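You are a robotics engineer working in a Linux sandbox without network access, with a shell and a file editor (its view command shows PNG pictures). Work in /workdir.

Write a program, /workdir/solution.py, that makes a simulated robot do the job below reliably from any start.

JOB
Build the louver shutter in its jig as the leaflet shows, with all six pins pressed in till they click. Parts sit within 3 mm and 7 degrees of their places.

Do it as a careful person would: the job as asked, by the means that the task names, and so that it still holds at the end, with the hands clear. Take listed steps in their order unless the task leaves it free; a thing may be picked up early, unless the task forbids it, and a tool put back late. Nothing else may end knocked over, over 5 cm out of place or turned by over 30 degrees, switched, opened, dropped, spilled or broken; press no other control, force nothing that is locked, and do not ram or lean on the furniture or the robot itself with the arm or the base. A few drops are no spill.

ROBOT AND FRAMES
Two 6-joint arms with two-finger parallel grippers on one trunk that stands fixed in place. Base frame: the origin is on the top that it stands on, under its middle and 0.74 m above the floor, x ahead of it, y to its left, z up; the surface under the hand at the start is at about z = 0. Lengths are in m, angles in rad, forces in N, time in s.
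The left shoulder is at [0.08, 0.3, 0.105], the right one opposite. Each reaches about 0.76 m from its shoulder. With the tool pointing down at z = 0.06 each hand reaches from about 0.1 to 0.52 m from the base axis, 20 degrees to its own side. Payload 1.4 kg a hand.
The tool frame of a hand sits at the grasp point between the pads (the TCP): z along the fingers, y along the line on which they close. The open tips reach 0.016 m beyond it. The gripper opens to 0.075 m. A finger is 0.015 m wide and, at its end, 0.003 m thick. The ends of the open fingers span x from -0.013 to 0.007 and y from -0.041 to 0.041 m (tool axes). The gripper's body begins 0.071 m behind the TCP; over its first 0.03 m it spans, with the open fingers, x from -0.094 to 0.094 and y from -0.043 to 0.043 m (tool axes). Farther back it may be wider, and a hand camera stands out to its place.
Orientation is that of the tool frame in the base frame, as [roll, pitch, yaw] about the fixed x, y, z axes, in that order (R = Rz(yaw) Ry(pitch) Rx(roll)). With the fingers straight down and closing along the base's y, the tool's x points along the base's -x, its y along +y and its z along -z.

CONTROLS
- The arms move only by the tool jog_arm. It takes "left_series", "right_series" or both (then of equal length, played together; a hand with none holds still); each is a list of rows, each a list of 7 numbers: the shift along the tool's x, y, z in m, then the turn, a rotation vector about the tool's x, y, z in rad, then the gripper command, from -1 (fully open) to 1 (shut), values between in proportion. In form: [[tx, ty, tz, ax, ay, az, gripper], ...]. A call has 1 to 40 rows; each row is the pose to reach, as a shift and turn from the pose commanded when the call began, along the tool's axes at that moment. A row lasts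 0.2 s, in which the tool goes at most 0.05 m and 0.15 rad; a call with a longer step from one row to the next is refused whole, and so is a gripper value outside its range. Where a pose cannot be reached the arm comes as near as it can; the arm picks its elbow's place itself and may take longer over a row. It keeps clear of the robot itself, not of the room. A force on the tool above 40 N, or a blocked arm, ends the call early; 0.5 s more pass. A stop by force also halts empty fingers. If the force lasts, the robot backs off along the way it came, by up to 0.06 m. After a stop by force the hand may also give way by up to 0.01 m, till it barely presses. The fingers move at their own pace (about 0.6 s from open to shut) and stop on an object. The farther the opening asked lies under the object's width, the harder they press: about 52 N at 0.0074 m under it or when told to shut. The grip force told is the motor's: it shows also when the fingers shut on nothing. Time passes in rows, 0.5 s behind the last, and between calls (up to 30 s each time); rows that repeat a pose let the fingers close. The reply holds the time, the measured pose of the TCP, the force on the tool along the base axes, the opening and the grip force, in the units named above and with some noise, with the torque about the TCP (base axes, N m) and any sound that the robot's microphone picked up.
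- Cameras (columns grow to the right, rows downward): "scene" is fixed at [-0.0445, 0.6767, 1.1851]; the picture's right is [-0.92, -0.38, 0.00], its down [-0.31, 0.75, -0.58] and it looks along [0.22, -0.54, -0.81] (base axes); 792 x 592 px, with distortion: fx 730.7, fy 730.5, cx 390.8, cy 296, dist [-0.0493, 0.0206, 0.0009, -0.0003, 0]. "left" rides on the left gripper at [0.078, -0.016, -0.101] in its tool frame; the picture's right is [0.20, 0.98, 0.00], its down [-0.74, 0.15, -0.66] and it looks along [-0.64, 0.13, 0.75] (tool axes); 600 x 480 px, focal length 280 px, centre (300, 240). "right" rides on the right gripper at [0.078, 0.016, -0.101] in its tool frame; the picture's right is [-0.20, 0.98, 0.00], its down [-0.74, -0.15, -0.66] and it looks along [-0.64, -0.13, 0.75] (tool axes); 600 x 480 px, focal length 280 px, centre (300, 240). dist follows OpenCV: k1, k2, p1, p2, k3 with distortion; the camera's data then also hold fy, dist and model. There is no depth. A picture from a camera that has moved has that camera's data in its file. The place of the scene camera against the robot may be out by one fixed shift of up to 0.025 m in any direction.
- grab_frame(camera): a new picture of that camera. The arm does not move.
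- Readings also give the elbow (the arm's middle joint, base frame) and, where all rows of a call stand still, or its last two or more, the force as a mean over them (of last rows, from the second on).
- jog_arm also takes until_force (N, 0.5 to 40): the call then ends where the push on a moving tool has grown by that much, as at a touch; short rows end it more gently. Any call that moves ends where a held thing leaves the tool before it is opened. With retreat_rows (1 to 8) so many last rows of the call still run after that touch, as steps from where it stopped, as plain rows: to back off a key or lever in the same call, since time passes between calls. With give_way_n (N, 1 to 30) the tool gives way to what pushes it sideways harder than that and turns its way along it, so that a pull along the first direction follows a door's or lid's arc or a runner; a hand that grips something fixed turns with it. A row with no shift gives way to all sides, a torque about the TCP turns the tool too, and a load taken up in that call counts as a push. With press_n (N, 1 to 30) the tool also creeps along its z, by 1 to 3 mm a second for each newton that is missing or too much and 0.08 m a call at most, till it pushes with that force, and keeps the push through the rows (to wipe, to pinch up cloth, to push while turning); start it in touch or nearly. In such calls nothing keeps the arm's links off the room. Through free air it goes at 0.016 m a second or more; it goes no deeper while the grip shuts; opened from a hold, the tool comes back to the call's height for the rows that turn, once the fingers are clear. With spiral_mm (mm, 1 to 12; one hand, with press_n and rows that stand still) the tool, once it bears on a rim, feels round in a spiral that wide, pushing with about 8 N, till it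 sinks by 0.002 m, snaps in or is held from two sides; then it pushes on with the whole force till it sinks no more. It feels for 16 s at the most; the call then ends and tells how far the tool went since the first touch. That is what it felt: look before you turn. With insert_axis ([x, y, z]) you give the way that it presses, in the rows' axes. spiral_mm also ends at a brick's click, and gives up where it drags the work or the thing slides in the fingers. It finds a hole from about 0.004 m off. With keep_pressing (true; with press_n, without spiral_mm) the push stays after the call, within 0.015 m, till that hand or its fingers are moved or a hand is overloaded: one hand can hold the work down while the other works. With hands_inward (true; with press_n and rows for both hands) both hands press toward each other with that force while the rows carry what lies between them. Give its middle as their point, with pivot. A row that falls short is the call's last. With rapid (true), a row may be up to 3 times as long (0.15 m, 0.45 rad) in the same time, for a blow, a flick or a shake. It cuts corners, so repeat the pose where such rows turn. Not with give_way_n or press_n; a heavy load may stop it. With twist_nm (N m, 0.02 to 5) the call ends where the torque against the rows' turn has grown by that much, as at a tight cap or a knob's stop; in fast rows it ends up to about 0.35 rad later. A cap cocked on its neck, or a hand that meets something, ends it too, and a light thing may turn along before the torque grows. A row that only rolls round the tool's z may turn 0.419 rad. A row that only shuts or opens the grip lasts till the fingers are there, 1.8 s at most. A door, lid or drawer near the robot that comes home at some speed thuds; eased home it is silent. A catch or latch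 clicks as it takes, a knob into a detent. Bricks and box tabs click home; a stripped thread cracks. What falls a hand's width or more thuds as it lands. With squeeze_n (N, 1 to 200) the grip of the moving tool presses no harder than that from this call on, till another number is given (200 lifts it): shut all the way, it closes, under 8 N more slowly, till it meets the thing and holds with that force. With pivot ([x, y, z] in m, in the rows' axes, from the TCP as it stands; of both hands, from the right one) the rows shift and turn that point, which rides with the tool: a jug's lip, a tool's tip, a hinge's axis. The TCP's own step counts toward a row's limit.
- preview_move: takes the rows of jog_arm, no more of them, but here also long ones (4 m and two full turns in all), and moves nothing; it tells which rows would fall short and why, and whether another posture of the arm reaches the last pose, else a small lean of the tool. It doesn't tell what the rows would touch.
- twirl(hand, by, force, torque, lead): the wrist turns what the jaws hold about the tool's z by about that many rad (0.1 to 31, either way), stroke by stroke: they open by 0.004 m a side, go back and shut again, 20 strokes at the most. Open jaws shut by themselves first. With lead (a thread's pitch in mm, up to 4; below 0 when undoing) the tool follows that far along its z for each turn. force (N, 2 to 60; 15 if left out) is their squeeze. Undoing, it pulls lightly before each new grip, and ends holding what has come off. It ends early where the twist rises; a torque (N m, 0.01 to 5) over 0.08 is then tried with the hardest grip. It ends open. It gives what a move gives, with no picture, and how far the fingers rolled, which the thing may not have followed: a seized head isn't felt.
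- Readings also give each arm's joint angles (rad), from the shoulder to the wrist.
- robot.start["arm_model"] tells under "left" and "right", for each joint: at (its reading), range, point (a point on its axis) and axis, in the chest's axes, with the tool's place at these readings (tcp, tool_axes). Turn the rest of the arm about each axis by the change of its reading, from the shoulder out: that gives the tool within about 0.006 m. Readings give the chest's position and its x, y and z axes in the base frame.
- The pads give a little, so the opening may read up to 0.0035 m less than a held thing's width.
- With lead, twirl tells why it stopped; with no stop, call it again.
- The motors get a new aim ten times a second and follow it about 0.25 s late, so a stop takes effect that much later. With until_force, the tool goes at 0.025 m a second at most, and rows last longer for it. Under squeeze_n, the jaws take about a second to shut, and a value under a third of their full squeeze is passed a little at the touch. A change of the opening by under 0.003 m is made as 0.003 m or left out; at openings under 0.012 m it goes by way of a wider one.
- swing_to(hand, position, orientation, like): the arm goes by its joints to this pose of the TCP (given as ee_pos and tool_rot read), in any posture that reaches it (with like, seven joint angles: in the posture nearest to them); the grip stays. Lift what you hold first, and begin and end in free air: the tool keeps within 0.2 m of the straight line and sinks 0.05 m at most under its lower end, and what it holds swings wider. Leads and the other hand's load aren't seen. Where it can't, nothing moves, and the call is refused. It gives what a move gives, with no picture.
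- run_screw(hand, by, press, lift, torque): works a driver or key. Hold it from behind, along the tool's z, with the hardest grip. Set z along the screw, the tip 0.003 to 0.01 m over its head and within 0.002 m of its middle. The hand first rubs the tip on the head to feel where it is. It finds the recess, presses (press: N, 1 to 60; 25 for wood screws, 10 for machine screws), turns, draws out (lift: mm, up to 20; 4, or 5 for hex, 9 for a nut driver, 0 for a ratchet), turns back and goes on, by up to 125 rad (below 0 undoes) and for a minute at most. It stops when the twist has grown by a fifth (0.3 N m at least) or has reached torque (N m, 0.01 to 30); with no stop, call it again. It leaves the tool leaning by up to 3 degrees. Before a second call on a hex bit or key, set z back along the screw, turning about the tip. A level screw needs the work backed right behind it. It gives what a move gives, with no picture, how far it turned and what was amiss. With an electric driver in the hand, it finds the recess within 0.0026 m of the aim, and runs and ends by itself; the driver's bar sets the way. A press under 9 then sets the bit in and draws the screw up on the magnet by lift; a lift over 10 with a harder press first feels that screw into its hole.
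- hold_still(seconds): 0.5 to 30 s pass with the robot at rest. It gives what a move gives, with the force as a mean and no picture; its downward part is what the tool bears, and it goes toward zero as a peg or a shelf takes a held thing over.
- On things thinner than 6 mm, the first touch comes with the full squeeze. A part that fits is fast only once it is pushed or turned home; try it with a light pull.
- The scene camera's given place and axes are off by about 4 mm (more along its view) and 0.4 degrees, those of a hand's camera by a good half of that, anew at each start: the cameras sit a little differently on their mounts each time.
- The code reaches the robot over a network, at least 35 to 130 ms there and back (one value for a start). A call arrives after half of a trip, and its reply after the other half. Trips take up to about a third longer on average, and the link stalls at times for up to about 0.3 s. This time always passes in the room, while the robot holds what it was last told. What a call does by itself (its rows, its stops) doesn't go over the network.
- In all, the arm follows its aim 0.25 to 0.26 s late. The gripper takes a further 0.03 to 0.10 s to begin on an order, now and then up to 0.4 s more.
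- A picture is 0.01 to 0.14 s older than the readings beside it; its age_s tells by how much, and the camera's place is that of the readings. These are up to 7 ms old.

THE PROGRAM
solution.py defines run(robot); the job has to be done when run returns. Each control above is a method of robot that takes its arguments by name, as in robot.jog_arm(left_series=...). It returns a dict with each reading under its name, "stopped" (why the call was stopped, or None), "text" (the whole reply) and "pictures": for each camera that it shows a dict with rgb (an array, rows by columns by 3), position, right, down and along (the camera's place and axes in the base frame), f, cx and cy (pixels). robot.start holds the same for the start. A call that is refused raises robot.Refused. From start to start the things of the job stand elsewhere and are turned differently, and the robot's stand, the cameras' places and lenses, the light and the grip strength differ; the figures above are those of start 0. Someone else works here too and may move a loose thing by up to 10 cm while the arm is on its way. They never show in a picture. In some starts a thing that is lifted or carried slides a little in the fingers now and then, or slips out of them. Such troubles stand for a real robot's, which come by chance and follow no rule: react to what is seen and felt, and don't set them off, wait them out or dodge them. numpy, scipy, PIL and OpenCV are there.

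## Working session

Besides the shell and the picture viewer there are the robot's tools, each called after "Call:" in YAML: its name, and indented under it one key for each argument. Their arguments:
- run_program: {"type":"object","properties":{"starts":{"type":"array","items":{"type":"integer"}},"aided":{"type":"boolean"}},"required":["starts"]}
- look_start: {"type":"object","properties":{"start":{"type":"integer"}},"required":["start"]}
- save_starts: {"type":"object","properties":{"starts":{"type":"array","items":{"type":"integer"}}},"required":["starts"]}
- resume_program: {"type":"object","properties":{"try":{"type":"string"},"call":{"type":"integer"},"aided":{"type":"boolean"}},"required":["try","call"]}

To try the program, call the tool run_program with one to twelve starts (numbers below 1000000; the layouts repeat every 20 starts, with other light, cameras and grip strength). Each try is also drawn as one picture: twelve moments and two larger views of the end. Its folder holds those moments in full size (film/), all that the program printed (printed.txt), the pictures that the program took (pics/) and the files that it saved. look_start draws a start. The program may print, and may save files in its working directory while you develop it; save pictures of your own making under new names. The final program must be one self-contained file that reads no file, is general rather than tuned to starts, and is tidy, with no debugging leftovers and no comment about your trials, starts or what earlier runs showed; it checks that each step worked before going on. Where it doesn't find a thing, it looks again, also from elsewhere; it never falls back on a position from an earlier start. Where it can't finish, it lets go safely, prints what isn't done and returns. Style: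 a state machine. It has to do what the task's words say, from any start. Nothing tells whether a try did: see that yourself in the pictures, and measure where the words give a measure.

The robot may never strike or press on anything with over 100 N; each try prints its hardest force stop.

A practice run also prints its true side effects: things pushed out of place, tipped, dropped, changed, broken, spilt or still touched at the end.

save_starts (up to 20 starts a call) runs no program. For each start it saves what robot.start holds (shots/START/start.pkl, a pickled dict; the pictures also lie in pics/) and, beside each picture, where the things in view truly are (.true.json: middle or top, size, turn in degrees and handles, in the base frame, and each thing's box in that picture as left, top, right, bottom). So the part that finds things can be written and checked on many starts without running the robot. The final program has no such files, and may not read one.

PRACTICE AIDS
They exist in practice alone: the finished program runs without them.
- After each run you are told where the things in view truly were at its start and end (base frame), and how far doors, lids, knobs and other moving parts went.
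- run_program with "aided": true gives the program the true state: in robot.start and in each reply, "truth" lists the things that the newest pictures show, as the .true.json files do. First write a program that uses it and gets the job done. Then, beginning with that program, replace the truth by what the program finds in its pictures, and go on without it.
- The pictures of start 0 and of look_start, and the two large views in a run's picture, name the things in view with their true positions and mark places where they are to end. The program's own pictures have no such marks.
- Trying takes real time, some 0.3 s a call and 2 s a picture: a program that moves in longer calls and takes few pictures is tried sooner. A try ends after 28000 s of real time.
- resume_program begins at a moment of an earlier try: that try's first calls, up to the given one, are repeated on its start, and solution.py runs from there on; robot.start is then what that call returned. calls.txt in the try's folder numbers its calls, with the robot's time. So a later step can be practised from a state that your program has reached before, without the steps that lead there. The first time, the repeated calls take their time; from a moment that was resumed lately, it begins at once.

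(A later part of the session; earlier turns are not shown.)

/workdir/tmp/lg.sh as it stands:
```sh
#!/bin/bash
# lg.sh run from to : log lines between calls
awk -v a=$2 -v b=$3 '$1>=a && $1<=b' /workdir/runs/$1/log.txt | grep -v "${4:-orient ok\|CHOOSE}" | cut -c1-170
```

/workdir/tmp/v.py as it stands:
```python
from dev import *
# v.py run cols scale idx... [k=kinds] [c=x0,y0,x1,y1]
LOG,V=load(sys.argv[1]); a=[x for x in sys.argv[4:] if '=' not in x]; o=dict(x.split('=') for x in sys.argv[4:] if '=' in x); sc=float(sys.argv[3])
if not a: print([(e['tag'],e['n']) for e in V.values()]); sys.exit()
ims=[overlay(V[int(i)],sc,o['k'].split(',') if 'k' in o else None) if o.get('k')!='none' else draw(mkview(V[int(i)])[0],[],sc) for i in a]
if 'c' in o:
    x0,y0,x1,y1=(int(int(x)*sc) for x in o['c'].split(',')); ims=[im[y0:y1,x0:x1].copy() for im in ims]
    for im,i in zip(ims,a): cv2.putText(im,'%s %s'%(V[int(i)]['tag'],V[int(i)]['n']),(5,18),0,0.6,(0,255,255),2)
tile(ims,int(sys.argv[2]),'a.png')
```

Call:
run_program:
  starts: [22,29,31,32,35,36,37,39,40,45,46,53]

```text
start 22: the program ran to its end; ended at 2303 s after 813 calls; force stops 0; side effects: none; picture: runs/026_start22/film.png
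truly, at the start (base frame, m): louver slat middle [0.284, 0.295, 0.028], turned -90.0 degrees; louver slat middle [0.284, 0.335, 0.028], turned -90.0 degrees; louver slat middle [0.284, 0.375, 0.028], turned -90.0 degrees; louver slat middle [0.284, 0.415, 0.028], turned -90.0 degrees; louver slat middle [0.284, 0.455, 0.028], turned -90.0 degrees; louver slat middle [0.284, -0.205, 0.028], turned -90.0 degrees; louver slat middle [0.284, -0.245, 0.028], turned -90.0 degrees; louver slat middle [0.284, -0.285, 0.028], turned -90.0 degrees; louver slat middle [0.284, -0.325, 0.028], turned -90.0 degrees; louver slat middle [0.284, -0.365, 0.028], turned -90.0 degrees; middle rail middle [0.446, 0.365, 0.035], turned 0.0 degrees; cover strip middle [0.431, 0.045, 0.028], turned -90.0 degrees; cover strip middle [0.495, 0.045, 0.028], turned -90.0 degrees; strip pin middle [0.293, -0.169, 0.019], turned 152.0 degrees; strip pin middle [0.392, -0.279, 0.019], turned 155.0 degrees; strip pin middle [0.471, -0.361, 0.019], turned -99.0 degrees
truly, at the end (base frame, m): louver slat middle [0.285, 0.182, 0.027], turned 90.0 degrees; louver slat middle [0.285, 0.157, 0.027], turned -90.0 degrees; louver slat middle [0.285, 0.133, 0.027], turned 90.0 degrees; louver slat middle [0.285, 0.108, 0.027], turned -90.0 degrees; louver slat middle [0.285, 0.084, 0.027], turned 90.0 degrees; louver slat middle [0.284, 0.011, 0.027], turned -90.0 degrees; louver slat middle [0.285, -0.013, 0.027], turned -90.0 degrees; louver slat middle [0.284, -0.038, 0.027], turned -90.0 degrees; louver slat middle [0.284, -0.062, 0.027], turned -90.0 degrees; louver slat middle [0.284, -0.087, 0.027], turned -90.0 degrees; middle rail middle [0.284, 0.045, 0.028], turned -90.0 degrees; cover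 strip middle [0.201, 0.044, 0.045], turned 90.0 degrees; cover strip middle [0.373, 0.043, 0.045], turned 91.0 degrees; strip pin middle [0.369, 0.214, 0.047], turned -12.0 degrees; strip pin middle [0.265, -0.251, 0.02], turned -172.0 degrees; strip pin middle [0.382, -0.131, 0.053], turned 31.0 degrees
trouble: the fingers do not have the slat as planned
trouble: the fingers do not have the slat as planned
trouble: the fingers do not have the slat as planned
trouble: the slat does not enter its grooves
trouble: the strip 1 is not in its seat
trouble: a pin is not where it was
trouble: a pin is not where it was
trouble: the pin does not go in
trouble: the pin does not go in
trouble: the part has to be taken anew
trouble: the pin lies otherwise than planned for
trouble: the pin lies otherwise than planned for
trouble: the fingers do not have the pin as planned
trouble: the fingers do not have the pin as planned
trouble: a pin is not where it was
trouble: the pin lies otherwise than planned for
trouble: the left camera does not show the pin in the other hand
giving up: the left camera does not show the pin in the other hand
not done: pin 4, pin 5, pin 6

start 29: the program ran to its end; ended at 1686 s after 586 calls; force stops 0; side effects: none; picture: runs/026_start29/film.png
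truly, at the start (base frame, m): louver slat middle [0.284, 0.295, 0.028], turned -90.0 degrees; louver slat middle [0.284, 0.335, 0.028], turned -90.0 degrees; louver slat middle [0.284, 0.375, 0.028], turned -90.0 degrees; louver slat middle [0.284, 0.415, 0.028], turned -90.0 degrees; louver slat middle [0.284, 0.455, 0.028], turned -90.0 degrees; louver slat middle [0.284, -0.205, 0.028], turned -90.0 degrees; louver slat middle [0.284, -0.245, 0.028], turned -90.0 degrees; louver slat middle [0.284, -0.285, 0.028], turned -90.0 degrees; louver slat middle [0.284, -0.325, 0.028], turned -90.0 degrees; louver slat middle [0.284, -0.365, 0.028], turned -90.0 degrees; middle rail middle [0.446, 0.365, 0.035], turned 0.0 degrees; cover strip middle [0.431, 0.045, 0.028], turned -90.0 degrees; cover strip middle [0.495, 0.045, 0.028], turned -90.0 degrees; strip pin middle [0.386, -0.23, 0.02], turned -64.0 degrees; strip pin middle [0.475, -0.184, 0.02], turned 101.0 degrees; strip pin middle [0.442, -0.396, 0.02], turned 121.0 degrees
truly, at the end (base frame, m): louver slat middle [0.283, 0.182, 0.027], turned 90.0 degrees; louver slat middle [0.283, 0.157, 0.027], turned -90.0 degrees; louver slat middle [0.283, 0.133, 0.027], turned -90.0 degrees; louver slat middle [0.284, 0.108, 0.027], turned 90.0 degrees; louver slat middle [0.284, 0.084, 0.027], turned 90.0 degrees; louver slat middle [0.284, 0.011, 0.027], turned -90.0 degrees; louver slat middle [0.284, -0.013, 0.027], turned -90.0 degrees; louver slat middle [0.284, -0.038, 0.027], turned -90.0 degrees; louver slat middle [0.284, -0.062, 0.027], turned -90.0 degrees; louver slat middle [0.284, -0.087, 0.027], turned -90.0 degrees; middle rail middle [0.284, 0.045, 0.028], turned -90.0 degrees; cover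 strip middle [0.201, 0.044, 0.045], turned -90.0 degrees; cover strip middle [0.368, 0.045, 0.045], turned -90.0 degrees; strip pin middle [0.368, -0.125, 0.047], turned 17.0 degrees; strip pin middle [0.2, 0.045, 0.046], turned 172.0 degrees; strip pin middle [0.2, -0.125, 0.046], turned -117.0 degrees
the shutter is built

start 31: the program ran to its end; ended at 1641 s after 594 calls; force stops 0; side effects: none; picture: runs/026_start31/film.png
truly, at the start (base frame, m): louver slat middle [0.284, 0.295, 0.028], turned -90.0 degrees; louver slat middle [0.284, 0.335, 0.028], turned -90.0 degrees; louver slat middle [0.284, 0.375, 0.028], turned -90.0 degrees; louver slat middle [0.284, 0.415, 0.028], turned -90.0 degrees; louver slat middle [0.284, 0.455, 0.028], turned -90.0 degrees; louver slat middle [0.284, -0.205, 0.028], turned -90.0 degrees; louver slat middle [0.284, -0.245, 0.028], turned -90.0 degrees; louver slat middle [0.284, -0.285, 0.028], turned -90.0 degrees; louver slat middle [0.284, -0.325, 0.028], turned -90.0 degrees; louver slat middle [0.284, -0.365, 0.028], turned -90.0 degrees; middle rail middle [0.446, 0.365, 0.035], turned 0.0 degrees; cover strip middle [0.431, 0.045, 0.028], turned -90.0 degrees; cover strip middle [0.495, 0.045, 0.028], turned -90.0 degrees; strip pin middle [0.447, -0.189, 0.019], turned 79.0 degrees; strip pin middle [0.509, -0.212, 0.02], turned -167.0 degrees; strip pin middle [0.404, -0.374, 0.019], turned -161.0 degrees
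truly, at the end (base frame, m): louver slat middle [0.284, 0.182, 0.027], turned 90.0 degrees; louver slat middle [0.283, 0.158, 0.027], turned -90.0 degrees; louver slat middle [0.283, 0.133, 0.027], turned -90.0 degrees; louver slat middle [0.284, 0.109, 0.027], turned -90.0 degrees; louver slat middle [0.283, 0.084, 0.027], turned 90.0 degrees; louver slat middle [0.284, 0.012, 0.027], turned -90.0 degrees; louver slat middle [0.284, -0.013, 0.027], turned -90.0 degrees; louver slat middle [0.284, -0.037, 0.027], turned -90.0 degrees; louver slat middle [0.283, -0.062, 0.027], turned -90.0 degrees; louver slat middle [0.284, -0.086, 0.027], turned -90.0 degrees; middle rail middle [0.284, 0.045, 0.028], turned -90.0 degrees; cover strip middle [0.2, 0.046, 0.045], turned 90.0 degrees; cover strip middle [0.367, 0.046, 0.045], turned -90.0 degrees; strip pin middle [0.368, 0.045, 0.047], turned 133.0 degrees; strip pin middle [0.368, -0.125, 0.046], turned 21.0 degrees; strip pin middle [0.2, 0.215, 0.046], turned 79.0 degrees
trouble: the strip 2 is not in its seat
the shutter is built

start 32: the program ran to its end; ended at 1615 s after 583 calls; force stops 0; side effects: none; picture: runs/026_start32/film.png
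truly, at the start (base frame, m): louver slat middle [0.284, 0.195, 0.028], turned -90.0 degrees; louver slat middle [0.284, 0.235, 0.028], turned -90.0 degrees; louver slat middle [0.284, 0.275, 0.028], turned -90.0 degrees; louver slat middle [0.284, 0.315, 0.028], turned -90.0 degrees; louver slat middle [0.284, 0.355, 0.028], turned -90.0 degrees; louver slat middle [0.284, -0.305, 0.028], turned -90.0 degrees; louver slat middle [0.284, -0.345, 0.028], turned -90.0 degrees; louver slat middle [0.284, -0.385, 0.028], turned -90.0 degrees; louver slat middle [0.284, -0.425, 0.028], turned -90.0 degrees; louver slat middle [0.284, -0.465, 0.028], turned -90.0 degrees; middle rail middle [0.446, 0.265, 0.035], turned 0.0 degrees; cover strip middle [0.431, -0.055, 0.028], turned -90.0 degrees; cover strip middle [0.495, -0.055, 0.028], turned -90.0 degrees; strip pin middle [0.443, -0.287, 0.02], turned 126.0 degrees; strip pin middle [0.503, -0.301, 0.02], turned 78.0 degrees; strip pin middle [0.342, -0.502, 0.02], turned -153.0 degrees
truly, at the end (base frame, m): louver slat middle [0.284, 0.082, 0.027], turned -90.0 degrees; louver slat middle [0.284, 0.058, 0.027], turned 90.0 degrees; louver slat middle [0.284, 0.033, 0.027], turned 90.0 degrees; louver slat middle [0.285, 0.009, 0.027], turned -90.0 degrees; louver slat middle [0.284, -0.016, 0.027], turned -90.0 degrees; louver slat middle [0.284, -0.088, 0.027], turned -90.0 degrees; louver slat middle [0.284, -0.113, 0.027], turned -90.0 degrees; louver slat middle [0.284, -0.137, 0.027], turned -90.0 degrees; louver slat middle [0.284, -0.162, 0.027], turned -90.0 degrees; louver slat middle [0.284, -0.186, 0.027], turned -90.0 degrees; middle rail middle [0.283, -0.055, 0.028], turned 90.0 degrees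; cover strip middle [0.2, -0.054, 0.045], turned -90.0 degrees; cover strip middle [0.368, -0.054, 0.045], turned -90.0 degrees; strip pin middle [0.368, -0.225, 0.046], turned 23.0 degrees; strip pin middle [0.2, -0.055, 0.046], turned -83.0 degrees; strip pin middle [0.2, -0.225, 0.046], turned -53.0 degrees
the shutter is built

start 35: the program ran to its end; ended at 1649 s after 587 calls; force stops 0; side effects: none; picture: runs/026_start35/film.png
truly, at the start (base frame, m): louver slat middle [0.284, 0.295, 0.028], turned -90.0 degrees; louver slat middle [0.284, 0.335, 0.028], turned -90.0 degrees; louver slat middle [0.284, 0.375, 0.028], turned -90.0 degrees; louver slat middle [0.284, 0.415, 0.028], turned -90.0 degrees; louver slat middle [0.284, 0.455, 0.028], turned -90.0 degrees; louver slat middle [0.284, -0.205, 0.028], turned -90.0 degrees; louver slat middle [0.284, -0.245, 0.028], turned -90.0 degrees; louver slat middle [0.284, -0.285, 0.028], turned -90.0 degrees; louver slat middle [0.284, -0.325, 0.028], turned -90.0 degrees; louver slat middle [0.284, -0.365, 0.028], turned -90.0 degrees; middle rail middle [0.446, 0.365, 0.035], turned 0.0 degrees; cover strip middle [0.431, 0.045, 0.028], turned -90.0 degrees; cover strip middle [0.495, 0.045, 0.028], turned -90.0 degrees; strip pin middle [0.268, -0.171, 0.02], turned -172.0 degrees; strip pin middle [0.496, -0.197, 0.02], turned -57.0 degrees; strip pin middle [0.357, -0.425, 0.007], turned -149.0 degrees
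truly, at the end (base frame, m): louver slat middle [0.284, 0.183, 0.027], turned 90.0 degrees; louver slat middle [0.285, 0.158, 0.027], turned -90.0 degrees; louver slat middle [0.284, 0.134, 0.027], turned -90.0 degrees; louver slat middle [0.285, 0.109, 0.027], turned -90.0 degrees; louver slat middle [0.284, 0.085, 0.027], turned 90.0 degrees; louver slat middle [0.285, 0.012, 0.027], turned -90.0 degrees; louver slat middle [0.285, -0.012, 0.027], turned -90.0 degrees; louver slat middle [0.285, -0.037, 0.027], turned -90.0 degrees; louver slat middle [0.285, -0.061, 0.027], turned -90.0 degrees; louver slat middle [0.285, -0.086, 0.027], turned -90.0 degrees; middle rail middle [0.284, 0.046, 0.028], turned -90.0 degrees; cover strip middle [0.201, 0.045, 0.045], turned -90.0 degrees; cover strip middle [0.369, 0.047, 0.045], turned 90.0 degrees; strip pin middle [0.2, 0.046, 0.047], turned 104.0 degrees; strip pin middle [0.368, 0.046, 0.046], turned -78.0 degrees; strip pin middle [0.369, -0.124, 0.046], turned 19.0 degrees
trouble: a pin is not where it was
the shutter is built

start 36: the program ran to its end; ended at 1837 s after 646 calls; force stops 0; side effects: none; picture: runs/026_start36/film.png
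truly, at the start (base frame, m): louver slat middle [0.284, 0.195, 0.028], turned -90.0 degrees; louver slat middle [0.284, 0.235, 0.028], turned -90.0 degrees; louver slat middle [0.284, 0.275, 0.028], turned -90.0 degrees; louver slat middle [0.284, 0.315, 0.028], turned -90.0 degrees; louver slat middle [0.284, 0.355, 0.028], turned -90.0 degrees; louver slat middle [0.284, -0.305, 0.028], turned -90.0 degrees; louver slat middle [0.284, -0.345, 0.028], turned -90.0 degrees; louver slat middle [0.284, -0.385, 0.028], turned -90.0 degrees; louver slat middle [0.284, -0.425, 0.028], turned -90.0 degrees; louver slat middle [0.284, -0.465, 0.028], turned -90.0 degrees; middle rail middle [0.446, 0.265, 0.035], turned 0.0 degrees; cover strip middle [0.431, -0.055, 0.028], turned -90.0 degrees; cover strip middle [0.495, -0.055, 0.028], turned -90.0 degrees; strip pin middle [0.347, -0.5, 0.02], turned 10.0 degrees; strip pin middle [0.445, -0.495, 0.02], turned 137.0 degrees; strip pin middle [0.539, -0.382, 0.007], turned 24.0 degrees
truly, at the end (base frame, m): louver slat middle [0.284, 0.033, 0.027], turned 90.0 degrees; louver slat middle [0.284, 0.009, 0.027], turned 90.0 degrees; louver slat middle [0.284, -0.016, 0.027], turned -90.0 degrees; louver slat middle [0.284, -0.088, 0.027], turned -90.0 degrees; louver slat middle [0.283, -0.113, 0.027], turned -90.0 degrees; louver slat middle [0.284, -0.137, 0.027], turned -90.0 degrees; louver slat middle [0.283, -0.162, 0.027], turned -90.0 degrees; louver slat middle [0.283, -0.186, 0.027], turned -90.0 degrees; middle rail middle [0.284, -0.055, 0.028], turned 90.0 degrees; cover strip middle [0.2, -0.054, 0.045], turned -90.0 degrees; cover strip middle [0.368, -0.056, 0.045], turned 90.0 degrees; strip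 pin middle [0.368, -0.225, 0.047], turned 38.0 degrees; strip pin middle [0.2, -0.225, 0.047], turned -95.0 degrees; strip pin middle [0.368, -0.055, 0.046], turned -38.0 degrees; strip pin middle [0.2, -0.055, 0.047], turned -28.0 degrees; roller sleeve middle [0.327, 0.682, 0.056], turned -90.0 degrees
trouble: the slat does not enter its grooves
trouble: the pin does not go in
the shutter is built

start 37: the program ran to its end; ended at 587 s after 225 calls; force stops 1, the hardest at 40 N; side effects: none; picture: runs/026_start37/film.png
truly, at the start (base frame, m): louver slat middle [0.284, 0.195, 0.028], turned -90.0 degrees; louver slat middle [0.284, 0.235, 0.028], turned -90.0 degrees; louver slat middle [0.284, 0.275, 0.028], turned -90.0 degrees; louver slat middle [0.284, 0.315, 0.028], turned -90.0 degrees; louver slat middle [0.284, 0.355, 0.028], turned -90.0 degrees; louver slat middle [0.284, -0.305, 0.028], turned -90.0 degrees; louver slat middle [0.284, -0.345, 0.028], turned -90.0 degrees; louver slat middle [0.284, -0.385, 0.028], turned -90.0 degrees; louver slat middle [0.284, -0.425, 0.028], turned -90.0 degrees; louver slat middle [0.284, -0.465, 0.028], turned -90.0 degrees; middle rail middle [0.446, 0.265, 0.035], turned 0.0 degrees; cover strip middle [0.431, -0.055, 0.028], turned -90.0 degrees; cover strip middle [0.495, -0.055, 0.028], turned -90.0 degrees; strip pin middle [0.466, -0.262, 0.02], turned 159.0 degrees; strip pin middle [0.522, -0.466, 0.02], turned 5.0 degrees; strip pin middle [0.463, -0.478, 0.02], turned -61.0 degrees
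truly, at the end (base frame, m): louver slat middle [0.269, 0.086, 0.031], turned 0.0 degrees; louver slat middle [0.134, 0.088, 0.016], turned 169.0 degrees; louver slat middle [0.284, 0.276, 0.028], turned -90.0 degrees; louver slat middle [0.284, 0.316, 0.028], turned -90.0 degrees; louver slat middle [0.284, 0.356, 0.028], turned -90.0 degrees; louver slat middle [0.284, -0.304, 0.028], turned -90.0 degrees; louver slat middle [0.284, -0.344, 0.028], turned -90.0 degrees; louver slat middle [0.284, -0.384, 0.028], turned -90.0 degrees; louver slat middle [0.284, -0.424, 0.028], turned -90.0 degrees; louver slat middle [0.284, -0.464, 0.028], turned -90.0 degrees; middle rail middle [0.284, -0.053, 0.028], turned 90.0 degrees; cover strip middle [0.431, -0.054, 0.028], turned -90.0 degrees; cover strip middle [0.495, -0.054, 0.028], turned -90.0 degrees; strip pin middle [0.466, -0.262, 0.02], turned -112.0 degrees; strip pin middle [0.522, -0.464, 0.02], turned 95.0 degrees; strip pin middle [0.462, -0.478, 0.02], turned -150.0 degrees
trouble: the slat does not go in
trouble: a slat is not where it was
trouble: the slat 1 is not in its seat
trouble: the slat does not enter its grooves
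trouble: the slat does not enter its grooves
trouble: the slat does not enter its grooves
trouble: the picture does not show both the frame and the slat in the hand
trouble: the part has to be taken anew
trouble: the slat does not enter its grooves
trouble: the slat does not enter its grooves
trouble: the slat does not enter its grooves
giving up: the slat does not enter its grooves
not done: slat 1, slat 2, slat 3, slat 4, slat 5, slat 6, slat 7, slat 8, slat 9, slat 10, strip 1, strip 2, pin 1, pin 2, pin 3, pin 4, pin 5, pin 6

start 39: the program ran to its end; ended at 1563 s after 577 calls; force stops 0; side effects: none; picture: runs/026_start39/film.png
truly, at the start (base frame, m): louver slat middle [0.284, 0.295, 0.028], turned -90.0 degrees; louver slat middle [0.284, 0.335, 0.028], turned -90.0 degrees; louver slat middle [0.284, 0.375, 0.028], turned -90.0 degrees; louver slat middle [0.284, 0.415, 0.028], turned -90.0 degrees; louver slat middle [0.284, 0.455, 0.028], turned -90.0 degrees; louver slat middle [0.284, -0.205, 0.028], turned -90.0 degrees; louver slat middle [0.284, -0.245, 0.028], turned -90.0 degrees; louver slat middle [0.284, -0.285, 0.028], turned -90.0 degrees; louver slat middle [0.284, -0.325, 0.028], turned -90.0 degrees; louver slat middle [0.284, -0.365, 0.028], turned -90.0 degrees; middle rail middle [0.446, 0.365, 0.035], turned 0.0 degrees; cover strip middle [0.431, 0.045, 0.028], turned -90.0 degrees; cover strip middle [0.495, 0.045, 0.028], turned -90.0 degrees; strip pin middle [0.384, -0.237, 0.02], turned -113.0 degrees; strip pin middle [0.44, -0.424, 0.007], turned -179.0 degrees; strip pin middle [0.505, -0.244, 0.02], turned 146.0 degrees
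truly, at the end (base frame, m): louver slat middle [0.283, 0.182, 0.027], turned 90.0 degrees; louver slat middle [0.284, 0.157, 0.027], turned -90.0 degrees; louver slat middle [0.283, 0.133, 0.027], turned 90.0 degrees; louver slat middle [0.284, 0.108, 0.027], turned 90.0 degrees; louver slat middle [0.283, 0.084, 0.027], turned -90.0 degrees; louver slat middle [0.283, 0.011, 0.027], turned -90.0 degrees; louver slat middle [0.283, -0.013, 0.027], turned -90.0 degrees; louver slat middle [0.283, -0.038, 0.027], turned -90.0 degrees; louver slat middle [0.283, -0.062, 0.027], turned -90.0 degrees; louver slat middle [0.284, -0.087, 0.027], turned -90.0 degrees; middle rail middle [0.283, 0.045, 0.028], turned -90.0 degrees; cover strip middle [0.199, 0.046, 0.045], turned -90.0 degrees; cover strip middle [0.368, 0.044, 0.045], turned -90.0 degrees; strip pin middle [0.2, 0.045, 0.048], turned -164.0 degrees; strip pin middle [0.368, -0.125, 0.046], turned -140.0 degrees; strip pin middle [0.368, 0.044, 0.046], turned 153.0 degrees
trouble: a pin is not where it was
the shutter is built

start 40: the program ran to its end; ended at 1727 s after 619 calls; force stops 0; side effects: none; picture: runs/026_start40/film.png
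truly, at the start (base frame, m): louver slat middle [0.284, 0.195, 0.028], turned -90.0 degrees; louver slat middle [0.284, 0.235, 0.028], turned -90.0 degrees; louver slat middle [0.284, 0.275, 0.028], turned -90.0 degrees; louver slat middle [0.284, 0.315, 0.028], turned -90.0 degrees; louver slat middle [0.284, 0.355, 0.028], turned -90.0 degrees; louver slat middle [0.284, -0.305, 0.028], turned -90.0 degrees; louver slat middle [0.284, -0.345, 0.028], turned -90.0 degrees; louver slat middle [0.284, -0.385, 0.028], turned -90.0 degrees; louver slat middle [0.284, -0.425, 0.028], turned -90.0 degrees; louver slat middle [0.284, -0.465, 0.028], turned -90.0 degrees; middle rail middle [0.446, 0.265, 0.035], turned 0.0 degrees; cover strip middle [0.431, -0.055, 0.028], turned -90.0 degrees; cover strip middle [0.495, -0.055, 0.028], turned -90.0 degrees; strip pin middle [0.298, -0.28, 0.02], turned -4.0 degrees; strip pin middle [0.368, -0.274, 0.02], turned 157.0 degrees; strip pin middle [0.228, -0.536, 0.007], turned -112.0 degrees
truly, at the end (base frame, m): louver slat middle [0.283, 0.083, 0.027], turned 90.0 degrees; louver slat middle [0.283, 0.059, 0.027], turned -90.0 degrees; louver slat middle [0.284, 0.034, 0.027], turned -90.0 degrees; louver slat middle [0.283, 0.01, 0.027], turned -90.0 degrees; louver slat middle [0.283, -0.161, 0.027], turned -90.0 degrees; louver slat middle [0.284, -0.185, 0.027], turned -90.0 degrees; cover strip middle [0.199, -0.053, 0.045], turned -90.0 degrees; cover strip middle [0.368, -0.054, 0.045], turned 90.0 degrees; strip pin middle [0.2, 0.116, 0.046], turned 38.0 degrees; strip pin middle [0.368, -0.054, 0.046], turned 56.0 degrees; strip pin middle [0.368, 0.116, 0.047], turned -106.0 degrees; strip pin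 middle [0.367, -0.224, 0.046], turned 28.0 degrees; strip pin middle [0.199, -0.224, 0.046], turned -160.0 degrees; paint caddy middle [0.311, 0.755, 0.036], turned -90.0 degrees; louver jig board middle [0.346, -0.055, 0.014], turned -90.0 degrees; louver frame middle [0.284, -0.054, 0.029], turned -90.0 degrees
trouble: the slat does not go in
trouble: the slat 9 is not in its seat
the shutter is built

start 45: the program ran to its end; ended at 1675 s after 615 calls; force stops 0; side effects: none; picture: runs/026_start45/film.png
truly, at the start (base frame, m): louver slat middle [0.284, 0.295, 0.028], turned -90.0 degrees; louver slat middle [0.284, 0.335, 0.028], turned -90.0 degrees; louver slat middle [0.284, 0.375, 0.028], turned -90.0 degrees; louver slat middle [0.284, 0.415, 0.028], turned -90.0 degrees; louver slat middle [0.284, 0.455, 0.028], turned -90.0 degrees; louver slat middle [0.284, -0.205, 0.028], turned -90.0 degrees; louver slat middle [0.284, -0.245, 0.028], turned -90.0 degrees; louver slat middle [0.284, -0.285, 0.028], turned -90.0 degrees; louver slat middle [0.284, -0.325, 0.028], turned -90.0 degrees; louver slat middle [0.284, -0.365, 0.028], turned -90.0 degrees; middle rail middle [0.446, 0.365, 0.035], turned 0.0 degrees; cover strip middle [0.431, 0.045, 0.028], turned -90.0 degrees; cover strip middle [0.495, 0.045, 0.028], turned -90.0 degrees; strip pin middle [0.388, -0.393, 0.02], turned 94.0 degrees; strip pin middle [0.311, -0.423, 0.007], turned -93.0 degrees; strip pin middle [0.504, -0.26, 0.019], turned -88.0 degrees
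truly, at the end (base frame, m): louver slat middle [0.284, 0.183, 0.027], turned -90.0 degrees; louver slat middle [0.284, 0.158, 0.027], turned 90.0 degrees; louver slat middle [0.284, 0.134, 0.027], turned 90.0 degrees; louver slat middle [0.285, 0.109, 0.027], turned -90.0 degrees; louver slat middle [0.284, 0.085, 0.027], turned 90.0 degrees; louver slat middle [0.285, 0.012, 0.027], turned -90.0 degrees; louver slat middle [0.285, -0.012, 0.027], turned -90.0 degrees; louver slat middle [0.285, -0.037, 0.027], turned -90.0 degrees; louver slat middle [0.285, -0.061, 0.027], turned -90.0 degrees; louver slat middle [0.285, -0.086, 0.027], turned -90.0 degrees; middle rail middle [0.285, 0.046, 0.028], turned -90.0 degrees; cover strip middle [0.2, 0.047, 0.045], turned -90.0 degrees; cover strip middle [0.368, 0.045, 0.045], turned -90.0 degrees; strip pin middle [0.2, -0.124, 0.047], turned -69.0 degrees; strip pin middle [0.2, 0.216, 0.046], turned 135.0 degrees; strip pin middle [0.2, 0.046, 0.047], turned 16.0 degrees
trouble: the slat does not enter its grooves
trouble: the slat does not enter its grooves
the shutter is built

start 46: the program ran to its end; ended at 1540 s after 544 calls; force stops 0; side effects: none; picture: runs/026_start46/film.png
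truly, at the start (base frame, m): louver slat middle [0.284, 0.345, 0.028], turned -90.0 degrees; louver slat middle [0.284, 0.385, 0.028], turned -90.0 degrees; louver slat middle [0.284, 0.425, 0.028], turned -90.0 degrees; louver slat middle [0.284, 0.465, 0.028], turned -90.0 degrees; louver slat middle [0.284, 0.505, 0.028], turned -90.0 degrees; louver slat middle [0.284, -0.155, 0.028], turned -90.0 degrees; louver slat middle [0.284, -0.195, 0.028], turned -90.0 degrees; louver slat middle [0.284, -0.235, 0.028], turned -90.0 degrees; louver slat middle [0.284, -0.275, 0.028], turned -90.0 degrees; louver slat middle [0.284, -0.315, 0.028], turned -90.0 degrees; middle rail middle [0.446, 0.415, 0.035], turned 0.0 degrees; cover strip middle [0.431, 0.095, 0.028], turned -90.0 degrees; cover strip middle [0.495, 0.095, 0.028], turned -90.0 degrees; strip pin middle [0.421, -0.395, 0.007], turned 153.0 degrees; strip pin middle [0.511, -0.316, 0.019], turned 173.0 degrees; strip pin middle [0.358, -0.349, 0.019], turned 154.0 degrees
truly, at the end (base frame, m): louver slat middle [0.283, 0.232, 0.027], turned 90.0 degrees; louver slat middle [0.283, 0.207, 0.027], turned -90.0 degrees; louver slat middle [0.283, 0.183, 0.027], turned 90.0 degrees; louver slat middle [0.283, 0.158, 0.027], turned 90.0 degrees; louver slat middle [0.283, 0.134, 0.027], turned -90.0 degrees; louver slat middle [0.283, 0.061, 0.027], turned -90.0 degrees; louver slat middle [0.284, 0.037, 0.027], turned -90.0 degrees; louver slat middle [0.283, 0.012, 0.027], turned -90.0 degrees; louver slat middle [0.283, -0.012, 0.027], turned -90.0 degrees; louver slat middle [0.284, -0.037, 0.027], turned -90.0 degrees; middle rail middle [0.284, 0.095, 0.028], turned -90.0 degrees; cover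 strip middle [0.2, 0.094, 0.045], turned -90.0 degrees; cover strip middle [0.368, 0.094, 0.045], turned -90.0 degrees; strip pin middle [0.367, -0.075, 0.047], turned -128.0 degrees; strip pin middle [0.367, 0.095, 0.047], turned -6.0 degrees; strip pin middle [0.2, -0.075, 0.046], turned -169.0 degrees
the shutter is built

start 53: the program ran to its end; ended at 1702 s after 604 calls; force stops 0; side effects: none; picture: runs/026_start53/film.png
truly, at the start (base frame, m): louver slat middle [0.284, 0.295, 0.028], turned -90.0 degrees; louver slat middle [0.284, 0.335, 0.028], turned -90.0 degrees; louver slat middle [0.284, 0.375, 0.028], turned -90.0 degrees; louver slat middle [0.284, 0.415, 0.028], turned -90.0 degrees; louver slat middle [0.284, 0.455, 0.028], turned -90.0 degrees; louver slat middle [0.284, -0.205, 0.028], turned -90.0 degrees; louver slat middle [0.284, -0.245, 0.028], turned -90.0 degrees; louver slat middle [0.284, -0.285, 0.028], turned -90.0 degrees; louver slat middle [0.284, -0.325, 0.028], turned -90.0 degrees; louver slat middle [0.284, -0.365, 0.028], turned -90.0 degrees; middle rail middle [0.446, 0.365, 0.035], turned 0.0 degrees; cover strip middle [0.431, 0.045, 0.028], turned -90.0 degrees; cover strip middle [0.495, 0.045, 0.028], turned -90.0 degrees; strip pin middle [0.191, -0.17, 0.019], turned -171.0 degrees; strip pin middle [0.261, -0.398, 0.019], turned -167.0 degrees; strip pin middle [0.394, -0.356, 0.02], turned -177.0 degrees
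truly, at the end (base frame, m): louver slat middle [0.283, 0.182, 0.027], turned -90.0 degrees; louver slat middle [0.283, 0.158, 0.027], turned 90.0 degrees; louver slat middle [0.283, 0.133, 0.027], turned 90.0 degrees; louver slat middle [0.284, 0.109, 0.027], turned 90.0 degrees; louver slat middle [0.284, 0.084, 0.027], turned -90.0 degrees; louver slat middle [0.284, 0.012, 0.027], turned -90.0 degrees; louver slat middle [0.284, -0.013, 0.027], turned -90.0 degrees; louver slat middle [0.283, -0.037, 0.027], turned -90.0 degrees; louver slat middle [0.284, -0.062, 0.027], turned -90.0 degrees; louver slat middle [0.283, -0.086, 0.027], turned -90.0 degrees; middle rail middle [0.284, 0.045, 0.028], turned -90.0 degrees; cover strip middle [0.2, 0.044, 0.045], turned -90.0 degrees; cover strip middle [0.367, 0.045, 0.045], turned -90.0 degrees; strip pin middle [0.2, 0.045, 0.046], turned 81.0 degrees; strip pin middle [0.368, 0.215, 0.046], turned 70.0 degrees; strip pin middle [0.2, -0.125, 0.046], turned -118.0 degrees
the shutter is built
```

```bash
cd /workdir/tmp; ./lg.sh 026_start37 28 140 "CHOOSE" | cut -c1-150
```

```text
28 FETCH t=48 cpu=7 middle rail 
28   plan left sides 0.28 [162.0 320.0 34.8] [-0.00 -0.20 -0.98]
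30    l sight<confirm<pick_up<fetch< orient ok 224 0.93 [-0.6 0.6 -0.0 0.1 0.0 0.1]
30       rail at [161.5 320.3 36.1] ok 72 0.73 20 / 79 0.80 50 [-0.5 0.3 1.3 0.9 -2.0 0.2]
31    l pick_up<fetch miss [-0.7 -0.2 0.0 0.0 0.3 0.2] F [-3.3 0.6 -0.3] 0.048
34    l pick_up<fetch orient ok 243 0.95 [-1.0 -0.4 -0.8 -0.0 0.3 0.1]
34       rail held ok 65 0.83 43 / 56 0.73 41 [0.9 -0.5 0.7 0.1 -0.4 -0.3]
34 ROUTE t=64 cpu=8 middle rail 
34 FIT t=64 cpu=8 middle rail 
36    l check<approach<rail<fit<fit< orient ok 356 0.94 [0.2 0.4 -0.2 0.1 0.1 0.1]
36       rail held ok 68 0.87 65 / 71 0.91 68 [0.2 -0.1 -0.3 0.0 0.2 -0.0]
37    l settle<approach<rail<fit<fit miss [-0.2 -0.3 0.1 -0.1 0.2 -0.2] F [-0.6 -0.5 -0.7] 0.0272
38    l check<approach<rail<fit<fit< orient ok 353 0.97 [-0.9 -0.0 -0.3 0.1 0.0 -0.1]
38       rail held ok 69 0.87 62 / 68 0.86 65 [0.0 -0.1 -0.4 -0.0 -0.0 0.0]
39    l push<rail<fit<fit miss [2.0 -0.7 -0.7 -0.1 -0.5 -0.1] F [-0.5 3.1 -2.9] 0.0272
40    l push<rail<fit<fit miss [1.4 -0.3 -0.8 0.0 -0.4 0.3] F [2.4 -3.6 0.4] 0.0272
41    l push<rail<fit<fit miss [-0.1 -0.1 2.6 -0.2 -0.0 0.4] F [1.0 -2.8 8.1] 0.027
43 CHECK t=96 cpu=10 middle rail 
44    l check orient ok 388 0.98 [-0.6 0.2 -0.6 0.1 0.1 -0.1]
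44       rail at [-0.6 -0.6 29.1] ok 76 0.86 66 / 81 0.92 80 [-1.1 -0.5 1.2 1.0 0.9 0.2]
44 JUDGE t=96 cpu=10 middle rail 
44   OFF middle rail [-1.1 -0.5 1.2 1.0 0.9 0.2] [1.4 2.7]
44 PRESS t=96 cpu=10 middle rail 
46    l press<press orient ok 291 0.89 [-0.4 -0.3 0.1 0.0 -0.0 -0.1]
47    l settle<press<press miss [-1.1 1.4 -1.5 0.5 0.3 0.3] F [2.5 -4.3 0.2] 0.0
48    l settle<press<press miss [0.3 -0.5 0.5 -0.1 -0.1 -0.0] F [-1.1 1.7 -0.6] 0.0
49    l press<press miss [0.1 0.4 2.4 -0.0 -0.0 -0.0] F [-1.6 1.6 2.2] 0.0
50 CHECK t=113 cpu=10 middle rail 
51    l check orient ok 299 0.89 [0.1 0.5 -0.6 0.1 0.1 0.1]
51       rail at [0.4 -0.9 26.8] ok 136 0.97 124 / 127 1.00 130 [-0.3 -0.4 -1.1 -1.4 -0.2 0.1]
51 JUDGE t=113 cpu=11 middle rail 
51   OFF middle rail [-0.3 -0.4 -1.1 -1.4 -0.2 0.1] [0.9 -0.5]
51 FETCH t=113 cpu=12 slat 1 
51   plan left sides 0.00 [0.0 250.0 27.5] [0.00 0.00 -1.00]
53    l sight<confirm<pick_up<fetch< orient ok 336 0.86 [0.1 -0.5 0.2 -0.1 -0.0 0.0]
53       slat at [-0.4 249.8 27.6] ok 110 0.96 104 / 110 0.96 108 [-0.4 -0.2 0.1 0.0 -0.1 0.1]
54    l pick_up<fetch miss [0.2 0.6 0.3 0.1 -0.1 -0.2] F [-2.7 1.1 -0.7] 0.022
57    l pick_up<fetch orient ok 345 0.87 [-0.1 0.5 -0.0 0.1 0.0 0.1]
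57       slat held ok 57 0.98 68 / 57 0.98 68 [0.0 -0.0 -0.1 0.1 -0.2 0.0]
57 ROUTE t=127 cpu=13 slat 1 
57 HAND_OVER t=127 cpu=14 slat 1 
57   plan sides 0.28 [51.2 77.1 150.1] [0.04 1.00 -0.01]
59    l hand_over<hand_over orient ok 310 0.92 [0.1 -1.1 -0.8 0.1 0.2 -0.1]
59       slat held ok 33 0.56 7 / 37 0.62 17 [-0.1 -0.0 -0.1 0.1 0.0 0.1]
61    r hand_over<hand_over orient ok 303 0.91 [2.4 -0.8 -1.0 -0.0 0.2 -0.4]
61       slat at [51.8 76.2 148.6] ok 112 0.94 111 / 112 0.93 112 [-0.6 0.2 0.2 0.8 -0.0 -0.5]
62    r settle<hand_over<hand_over<r miss [0.0 0.0 -0.2 -0.0 -0.0 0.1] F [-0.5 -0.4 -0.1] 0.0222
63       slat at [51.7 76.9 149.0] ok 102 0.94 103 / 105 0.95 107 [-0.1 0.7 0.3 0.1 -0.0 -0.1]
64    r hand_over<hand_over miss [-0.2 -0.6 -0.4 0.0 -0.1 -0.1] F [-1.0 0.5 -0.4] 0.0222
68 ROUTE t=158 cpu=16 slat 1 
69 FIT t=164 cpu=17 slat 1 
71    r check<approach<slat<fit<fit< orient ok 229 0.99 [0.5 -1.2 -1.1 -0.2 0.1 -0.2]
71       slat held ok 31 0.63 8 / 37 0.69 15 [-0.8 0.1 -0.1 0.1 -1.8 0.1]
72    r settle<approach<slat<fit<fit miss [0.0 -0.2 0.0 -0.1 0.0 -0.1] F [-3.0 -1.5 -0.2] 0.004
73    r check<approach<slat<fit<fit< orient ok 223 1.00 [0.0 -0.1 -0.2 -0.0 0.0 -0.0]
73       slat held ok 38 0.78 10 / 40 0.85 24 [-3.1 -0.0 -0.2 0.2 -3.2 -0.1]
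74    r push<slat<fit<fit miss [1.2 2.3 2.5 0.8 -0.5 0.0] F [-0.1 -0.3 -0.6] 0.004
75    r push<slat<fit<fit miss [5.9 2.4 3.6 0.7 -0.5 -1.7] F [3.0 0.0 1.9] 0.004
76    r push<slat<fit<fit miss [5.7 1.6 3.5 0.6 -0.4 -1.5] F [3.9 -0.7 4.2] 0.004
77    r check<slat<fit<fit orient ok 183 0.97 [1.6 -0.5 0.2 -0.1 -0.0 -0.4]
77       slat held ok 29 0.72 9 / 45 0.87 39 [7.0 -0.0 1.6 0.0 7.9 -0.0]
78    TEXT ['stops so far: 1, the hardest at 40 N', 'stopped in row 19 (right hand): the force on the tool passed its limit at 40 N (the readings are 
79    TEXT ['stops so far: 1, the hardest at 40 N']
79    r push<slat<fit<fit miss [-2.9 -6.9 11.2 0.8 1.7 0.3] F [2.0 0.8 2.0] 0.004
80    TEXT ['stops so far: 1, the hardest at 40 N']
80 RECOVER t=203 cpu=18 slat 1 the slat does not go in
81    TEXT ['stops so far: 1, the hardest at 40 N']
82    TEXT ['stops so far: 1, the hardest at 40 N']
82 ROUTE t=205 cpu=18 slat 1 
82 FIT t=205 cpu=18 slat 1 
83    TEXT ['stops so far: 1, the hardest at 40 N']
84    r check<approach<slat<fit<fit< orient ok 241 0.98 [0.4 -0.4 -0.1 -0.1 -0.1 -0.0]
84       slat held ok 29 0.51 -15 / 40 0.74 17 [-3.1 -0.1 3.3 -0.0 10.9 -0.1]
85    TEXT ['stops so far: 1, the hardest at 40 N']
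85    r settle<approach<slat<fit<fit miss [-2.8 -4.3 -3.3 -1.2 0.5 -0.1] F [-0.8 0.3 -0.6] 0.004
86    TEXT ['stops so far: 1, the hardest at 40 N']
86    r settle<approach<slat<fit<fit miss [-2.3 -3.6 -2.8 -1.0 0.5 -0.1] F [1.4 0.6 -0.4] 0.004
87    TEXT ['stops so far: 1, the hardest at 40 N']
87    r settle<approach<slat<fit<fit miss [-2.4 -3.4 -3.0 -0.9 0.6 -0.0] F [1.2 1.7 -0.1] 0.004
88    TEXT ['stops so far: 1, the hardest at 40 N']
88    r settle<approach<slat<fit<fit miss [-1.8 -3.2 -2.5 -0.7 0.5 -0.1] F [-0.4 -0.9 0.7] 0.004
89    r check<approach<slat<fit<fit< orient ok 221 0.93 [-0.4 0.3 0.2 0.0 0.1 0.0]
89       slat held ok 41 0.75 16 / 42 0.75 20 [-0.1 0.0 -0.0 -0.1 -0.1 -0.0]
90    TEXT ['stops so far: 1, the hardest at 40 N']
90    r push<slat<fit<fit miss [1.2 0.7 2.6 0.4 -0.2 -0.5] F [-0.4 -1.2 1.1] 0.004
91    TEXT ['stops so far: 1, the hardest at 40 N']
91    r push<slat<fit<fit miss [1.9 3.2 6.2 1.6 -0.7 -0.6] F [1.4 -0.3 1.0] 0.004
92    TEXT ['stops so far: 1, the hardest at 40 N']
92    r push<slat<fit<fit miss [2.2 4.8 8.0 2.3 -0.2 -0.7] F [1.3 0.3 4.1] 0.004
93    r check<slat<fit<fit orient ok 181 0.94 [0.7 0.3 1.0 0.2 0.2 -0.2]
93       slat held ok 38 0.79 18 / 37 0.73 16 [-0.5 0.1 -0.1 -0.1 0.2 0.1]
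94    TEXT ['stops so far: 1, the hardest at 40 N']
94    r push<slat<fit<fit miss [-2.8 5.4 11.7 3.3 2.0 -0.6] F [-7.2 -18.4 19.2] 0.0042
95    TEXT ['stops so far: 1, the hardest at 40 N']
96    TEXT ['stops so far: 1, the hardest at 40 N']
96 CHECK t=250 cpu=19 slat 1 
97    TEXT ['stops so far: 1, the hardest at 40 N']
98    r check orient ok 274 0.86 [-0.7 0.3 -0.3 -0.0 0.0 0.1]
98       slat at [0.7 137.2 27.4] FAILED 20 0.36 -23 / 28 0.48 -10 [0.0 0.0 0.0 0.0 0.0 0.0]
99    TEXT ['stops so far: 1, the hardest at 40 N']
100    TEXT ['stops so far: 1, the hardest at 40 N']
101    l check orient ok 309 0.91 [0.4 -0.3 0.1 -0.1 -0.1 0.0]
101       slat at [-0.1 137.7 27.4] FAILED 36 0.40 -37 / 54 0.60 11 [0.0 0.0 0.0 0.0 0.0 0.0]
102    TEXT ['stops so far: 1, the hardest at 40 N']
103    l check orient ok 257 0.82 [0.2 0.3 -0.6 0.1 0.0 0.0]
103       slat at [-0.7 137.9 27.4] FAILED 43 0.51 -0 / 40 0.45 -12 [0.0 0.0 0.0 0.0 0.0 0.0]
103 RECOVER t=270 cpu=21 slat 1 a slat is not where it was
104    TEXT ['stops so far: 1, the hardest at 40 N']
105    TEXT ['stops so far: 1, the hardest at 40 N']
105 SEARCH t=273 cpu=21 slat 1 
106    TEXT ['stops so far: 1, the hardest at 40 N']
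107    l search orient ok 348 0.77 [1.1 1.0 -0.1 -0.0 -0.1 -0.0]
108    TEXT ['stops so far: 1, the hardest at 40 N']
109    l search orient ok 329 0.81 [-0.2 -0.0 0.0 -0.0 0.0 0.0]
109   FOUND slat [-12.0 138.8 30.7] [-13 -121 -121] doubt 0.0
109 JUDGE t=283 cpu=28 slat 1 
109   OFF slat 1 [-11.3 3.0 1.7 -17.1 -161.4 -66.9] [26.1 19.0]
109 RECOVER t=283 cpu=28 slat 1 the slat 1 is not in its seat
110    TEXT ['stops so far: 1, the hardest at 40 N']
111    TEXT ['stops so far: 1, the hardest at 40 N']
111 FETCH t=289 cpu=30 slat 1 
111   plan left sides 0.00 [0.0 290.0 27.5] [0.00 0.00 -1.00]
112    TEXT ['stops so far: 1, the hardest at 40 N']
113    l sight<confirm<pick_up<fetch< orient ok 331 0.83 [0.0 0.1 -0.5 0.0 0.0 -0.0]
113       slat at [-0.4 290.6 27.6] ok 104 0.96 101 / 104 0.96 101 [-0.4 0.6 0.1 0.0 -0.0 0.0]
114    TEXT ['stops so far: 1, the hardest at 40 N']
114    l pick_up<fetch miss [3.7 -0.4 -0.2 -0.2 -0.4 0.2] F [-0.3 0.1 0.7] 0.022
115    TEXT ['stops so far: 1, the hardest at 40 N']
116    TEXT ['stops so far: 1, the hardest at 40 N']
117    l pick_up<fetch orient ok 353 0.86 [0.1 0.4 0.1 0.1 -0.0 -0.0]
117       slat held ok 62 1.00 77 / 63 1.00 80 [-0.6 -0.0 -0.2 0.1 -0.4 0.1]
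117 ROUTE t=304 cpu=31 slat 1 
117 HAND_OVER t=304 cpu=33 slat 1 
117   plan sides 0.28 [-2.2 63.0 194.9] [0.05 1.00 0.04]
118    TEXT ['stops so far: 1, the hardest at 40 N']
119    l hand_over<hand_over orient ok 399 0.87 [0.2 0.9 -0.3 0.0 -0.0 0.1]
119       slat held FAILED 29 0.46 5 / 29 0.47 10 [-0.0 0.0 -0.0 0.0 0.0 -0.0]
119       slat held ok 46 0.72 38 [-0.8 0.3 6.6 -0.3 -0.0 0.1]
120    TEXT ['stops so far: 1, the hardest at 40 N']
121    r hand_over<hand_over orient ok 320 0.91 [-0.5 0.5 0.6 0.1 -0.2 -0.0]
121       slat at [2.4 63.8 195.4] ok 90 0.89 59 / 99 0.95 100 [-2.8 6.3 1.4 0.5 0.3 -1.0]
122    TEXT ['stops so far: 1, the hardest at 40 N']
122    r settle<hand_over<hand_over<r miss [-1.2 -1.9 -2.0 -0.8 0.1 0.0] F [0.8 -0.3 -1.7] 0.0218
123    TEXT ['stops so far: 1, the hardest at 40 N']
123    r settle<hand_over<hand_over<r miss [-1.3 -0.7 -1.9 -0.7 0.0 0.1] F [0.9 0.2 -2.6] 0.0218
124    TEXT ['stops so far: 1, the hardest at 40 N']
124    r settle<hand_over<hand_over<r miss [-0.7 -0.9 -2.1 -0.6 0.0 0.0] F [0.1 0.7 -2.3] 0.0218
125    TEXT ['stops so far: 1, the hardest at 40 N']
125    r settle<hand_over<hand_over<r miss [-0.4 -1.0 -1.6 -0.7 0.2 0.0] F [-1.1 -0.6 0.1] 0.0218
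126       slat at [3.0 64.1 195.5] ok 93 0.94 88 / 99 0.92 97 [0.6 0.3 0.1 0.1 -0.1 -0.1]
127    TEXT ['stops so far: 1, the hardest at 40 N']
127    r hand_over<hand_over miss [-0.5 -0.3 -1.8 -0.6 0.3 0.1] F [-1.3 -1.2 -0.8] 0.0218
128    TEXT ['stops so far: 1, the hardest at 40 N']
129    TEXT ['stops so far: 1, the hardest at 40 N']
130    TEXT ['stops so far: 1, the hardest at 40 N']
131    TEXT ['stops so far: 1, the hardest at 40 N']
131 ROUTE t=345 cpu=35 slat 1 
132    TEXT ['stops so far: 1, the hardest at 40 N']
132 FIT t=350 cpu=35 slat 1 
133    TEXT ['stops so far: 1, the hardest at 40 N']
134    r check<approach<slat<fit<fit< orient ok 188 0.98 [-0.2 -0.1 -0.3 -0.1 0.0 0.0]
134       slat held ok 38 0.78 6 / 41 0.80 17 [-0.1 0.0 -0.1 0.2 -2.0 0.1]
135    TEXT ['stops so far: 1, the hardest at 40 N']
135    r settle<approach<slat<fit<fit miss [-0.9 -0.6 -3.5 -0.8 0.3 -0.2] F [0.5 0.2 1.2] 0.004
136    TEXT ['stops so far: 1, the hardest at 40 N']
136    r settle<approach<slat<fit<fit miss [-0.5 -0.2 -3.0 -0.6 0.4 -0.4] F [2.3 1.4 0.9] 0.004
137    TEXT ['stops so far: 1, the hardest at 40 N']
137    r settle<approach<slat<fit<fit miss [-0.3 -0.1 -2.0 -0.3 0.2 -0.4] F [-1.2 0.2 -1.0] 0.004
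138    TEXT ['stops so far: 1, the hardest at 40 N']
138    r settle<approach<slat<fit<fit miss [-0.7 -0.4 -1.7 -0.4 0.1 -0.3] F [-0.9 -1.2 -0.6] 0.004
139    r check<approach<slat<fit<fit< orient ok 178 0.98 [-0.2 -0.1 -0.4 -0.1 0.0 0.0]
139       slat held ok 40 0.82 7 / 43 0.83 23 [0.1 0.0 0.6 0.1 1.5 -0.0]
140    TEXT ['stops so far: 1, the hardest at 40 N']
140    r push<slat<fit<fit miss [7.5 -0.3 1.7 -0.1 -1.4 -0.9] F [-0.3 -6.1 1.2] 0.004
```

```bash
cd /workdir/tmp; export OMP_NUM_THREADS=1; sed -i 's/grep -v "${4:-orient ok\\|CHOOSE}"/grep -v "TEXT ..stops so far[^,]*, [^,]*$" | grep -v "${4:-orient ok\\|CHOOSE}"/' lg.sh; cat lg.sh; rm -f a.png; python3 v.py 026_start37 2 1.3 71 73 77 139 k=slat
```

```text
#!/bin/bash
# lg.sh run from to : log lines between calls
awk -v a=$2 -v b=$3 '$1>=a && $1<=b' /workdir/runs/$1/log.txt | grep -v "TEXT ..stops so far[^,]*, [^,]*$" | grep -v "${4:-orient ok\|CHOOSE}" | cut -c1-170
```

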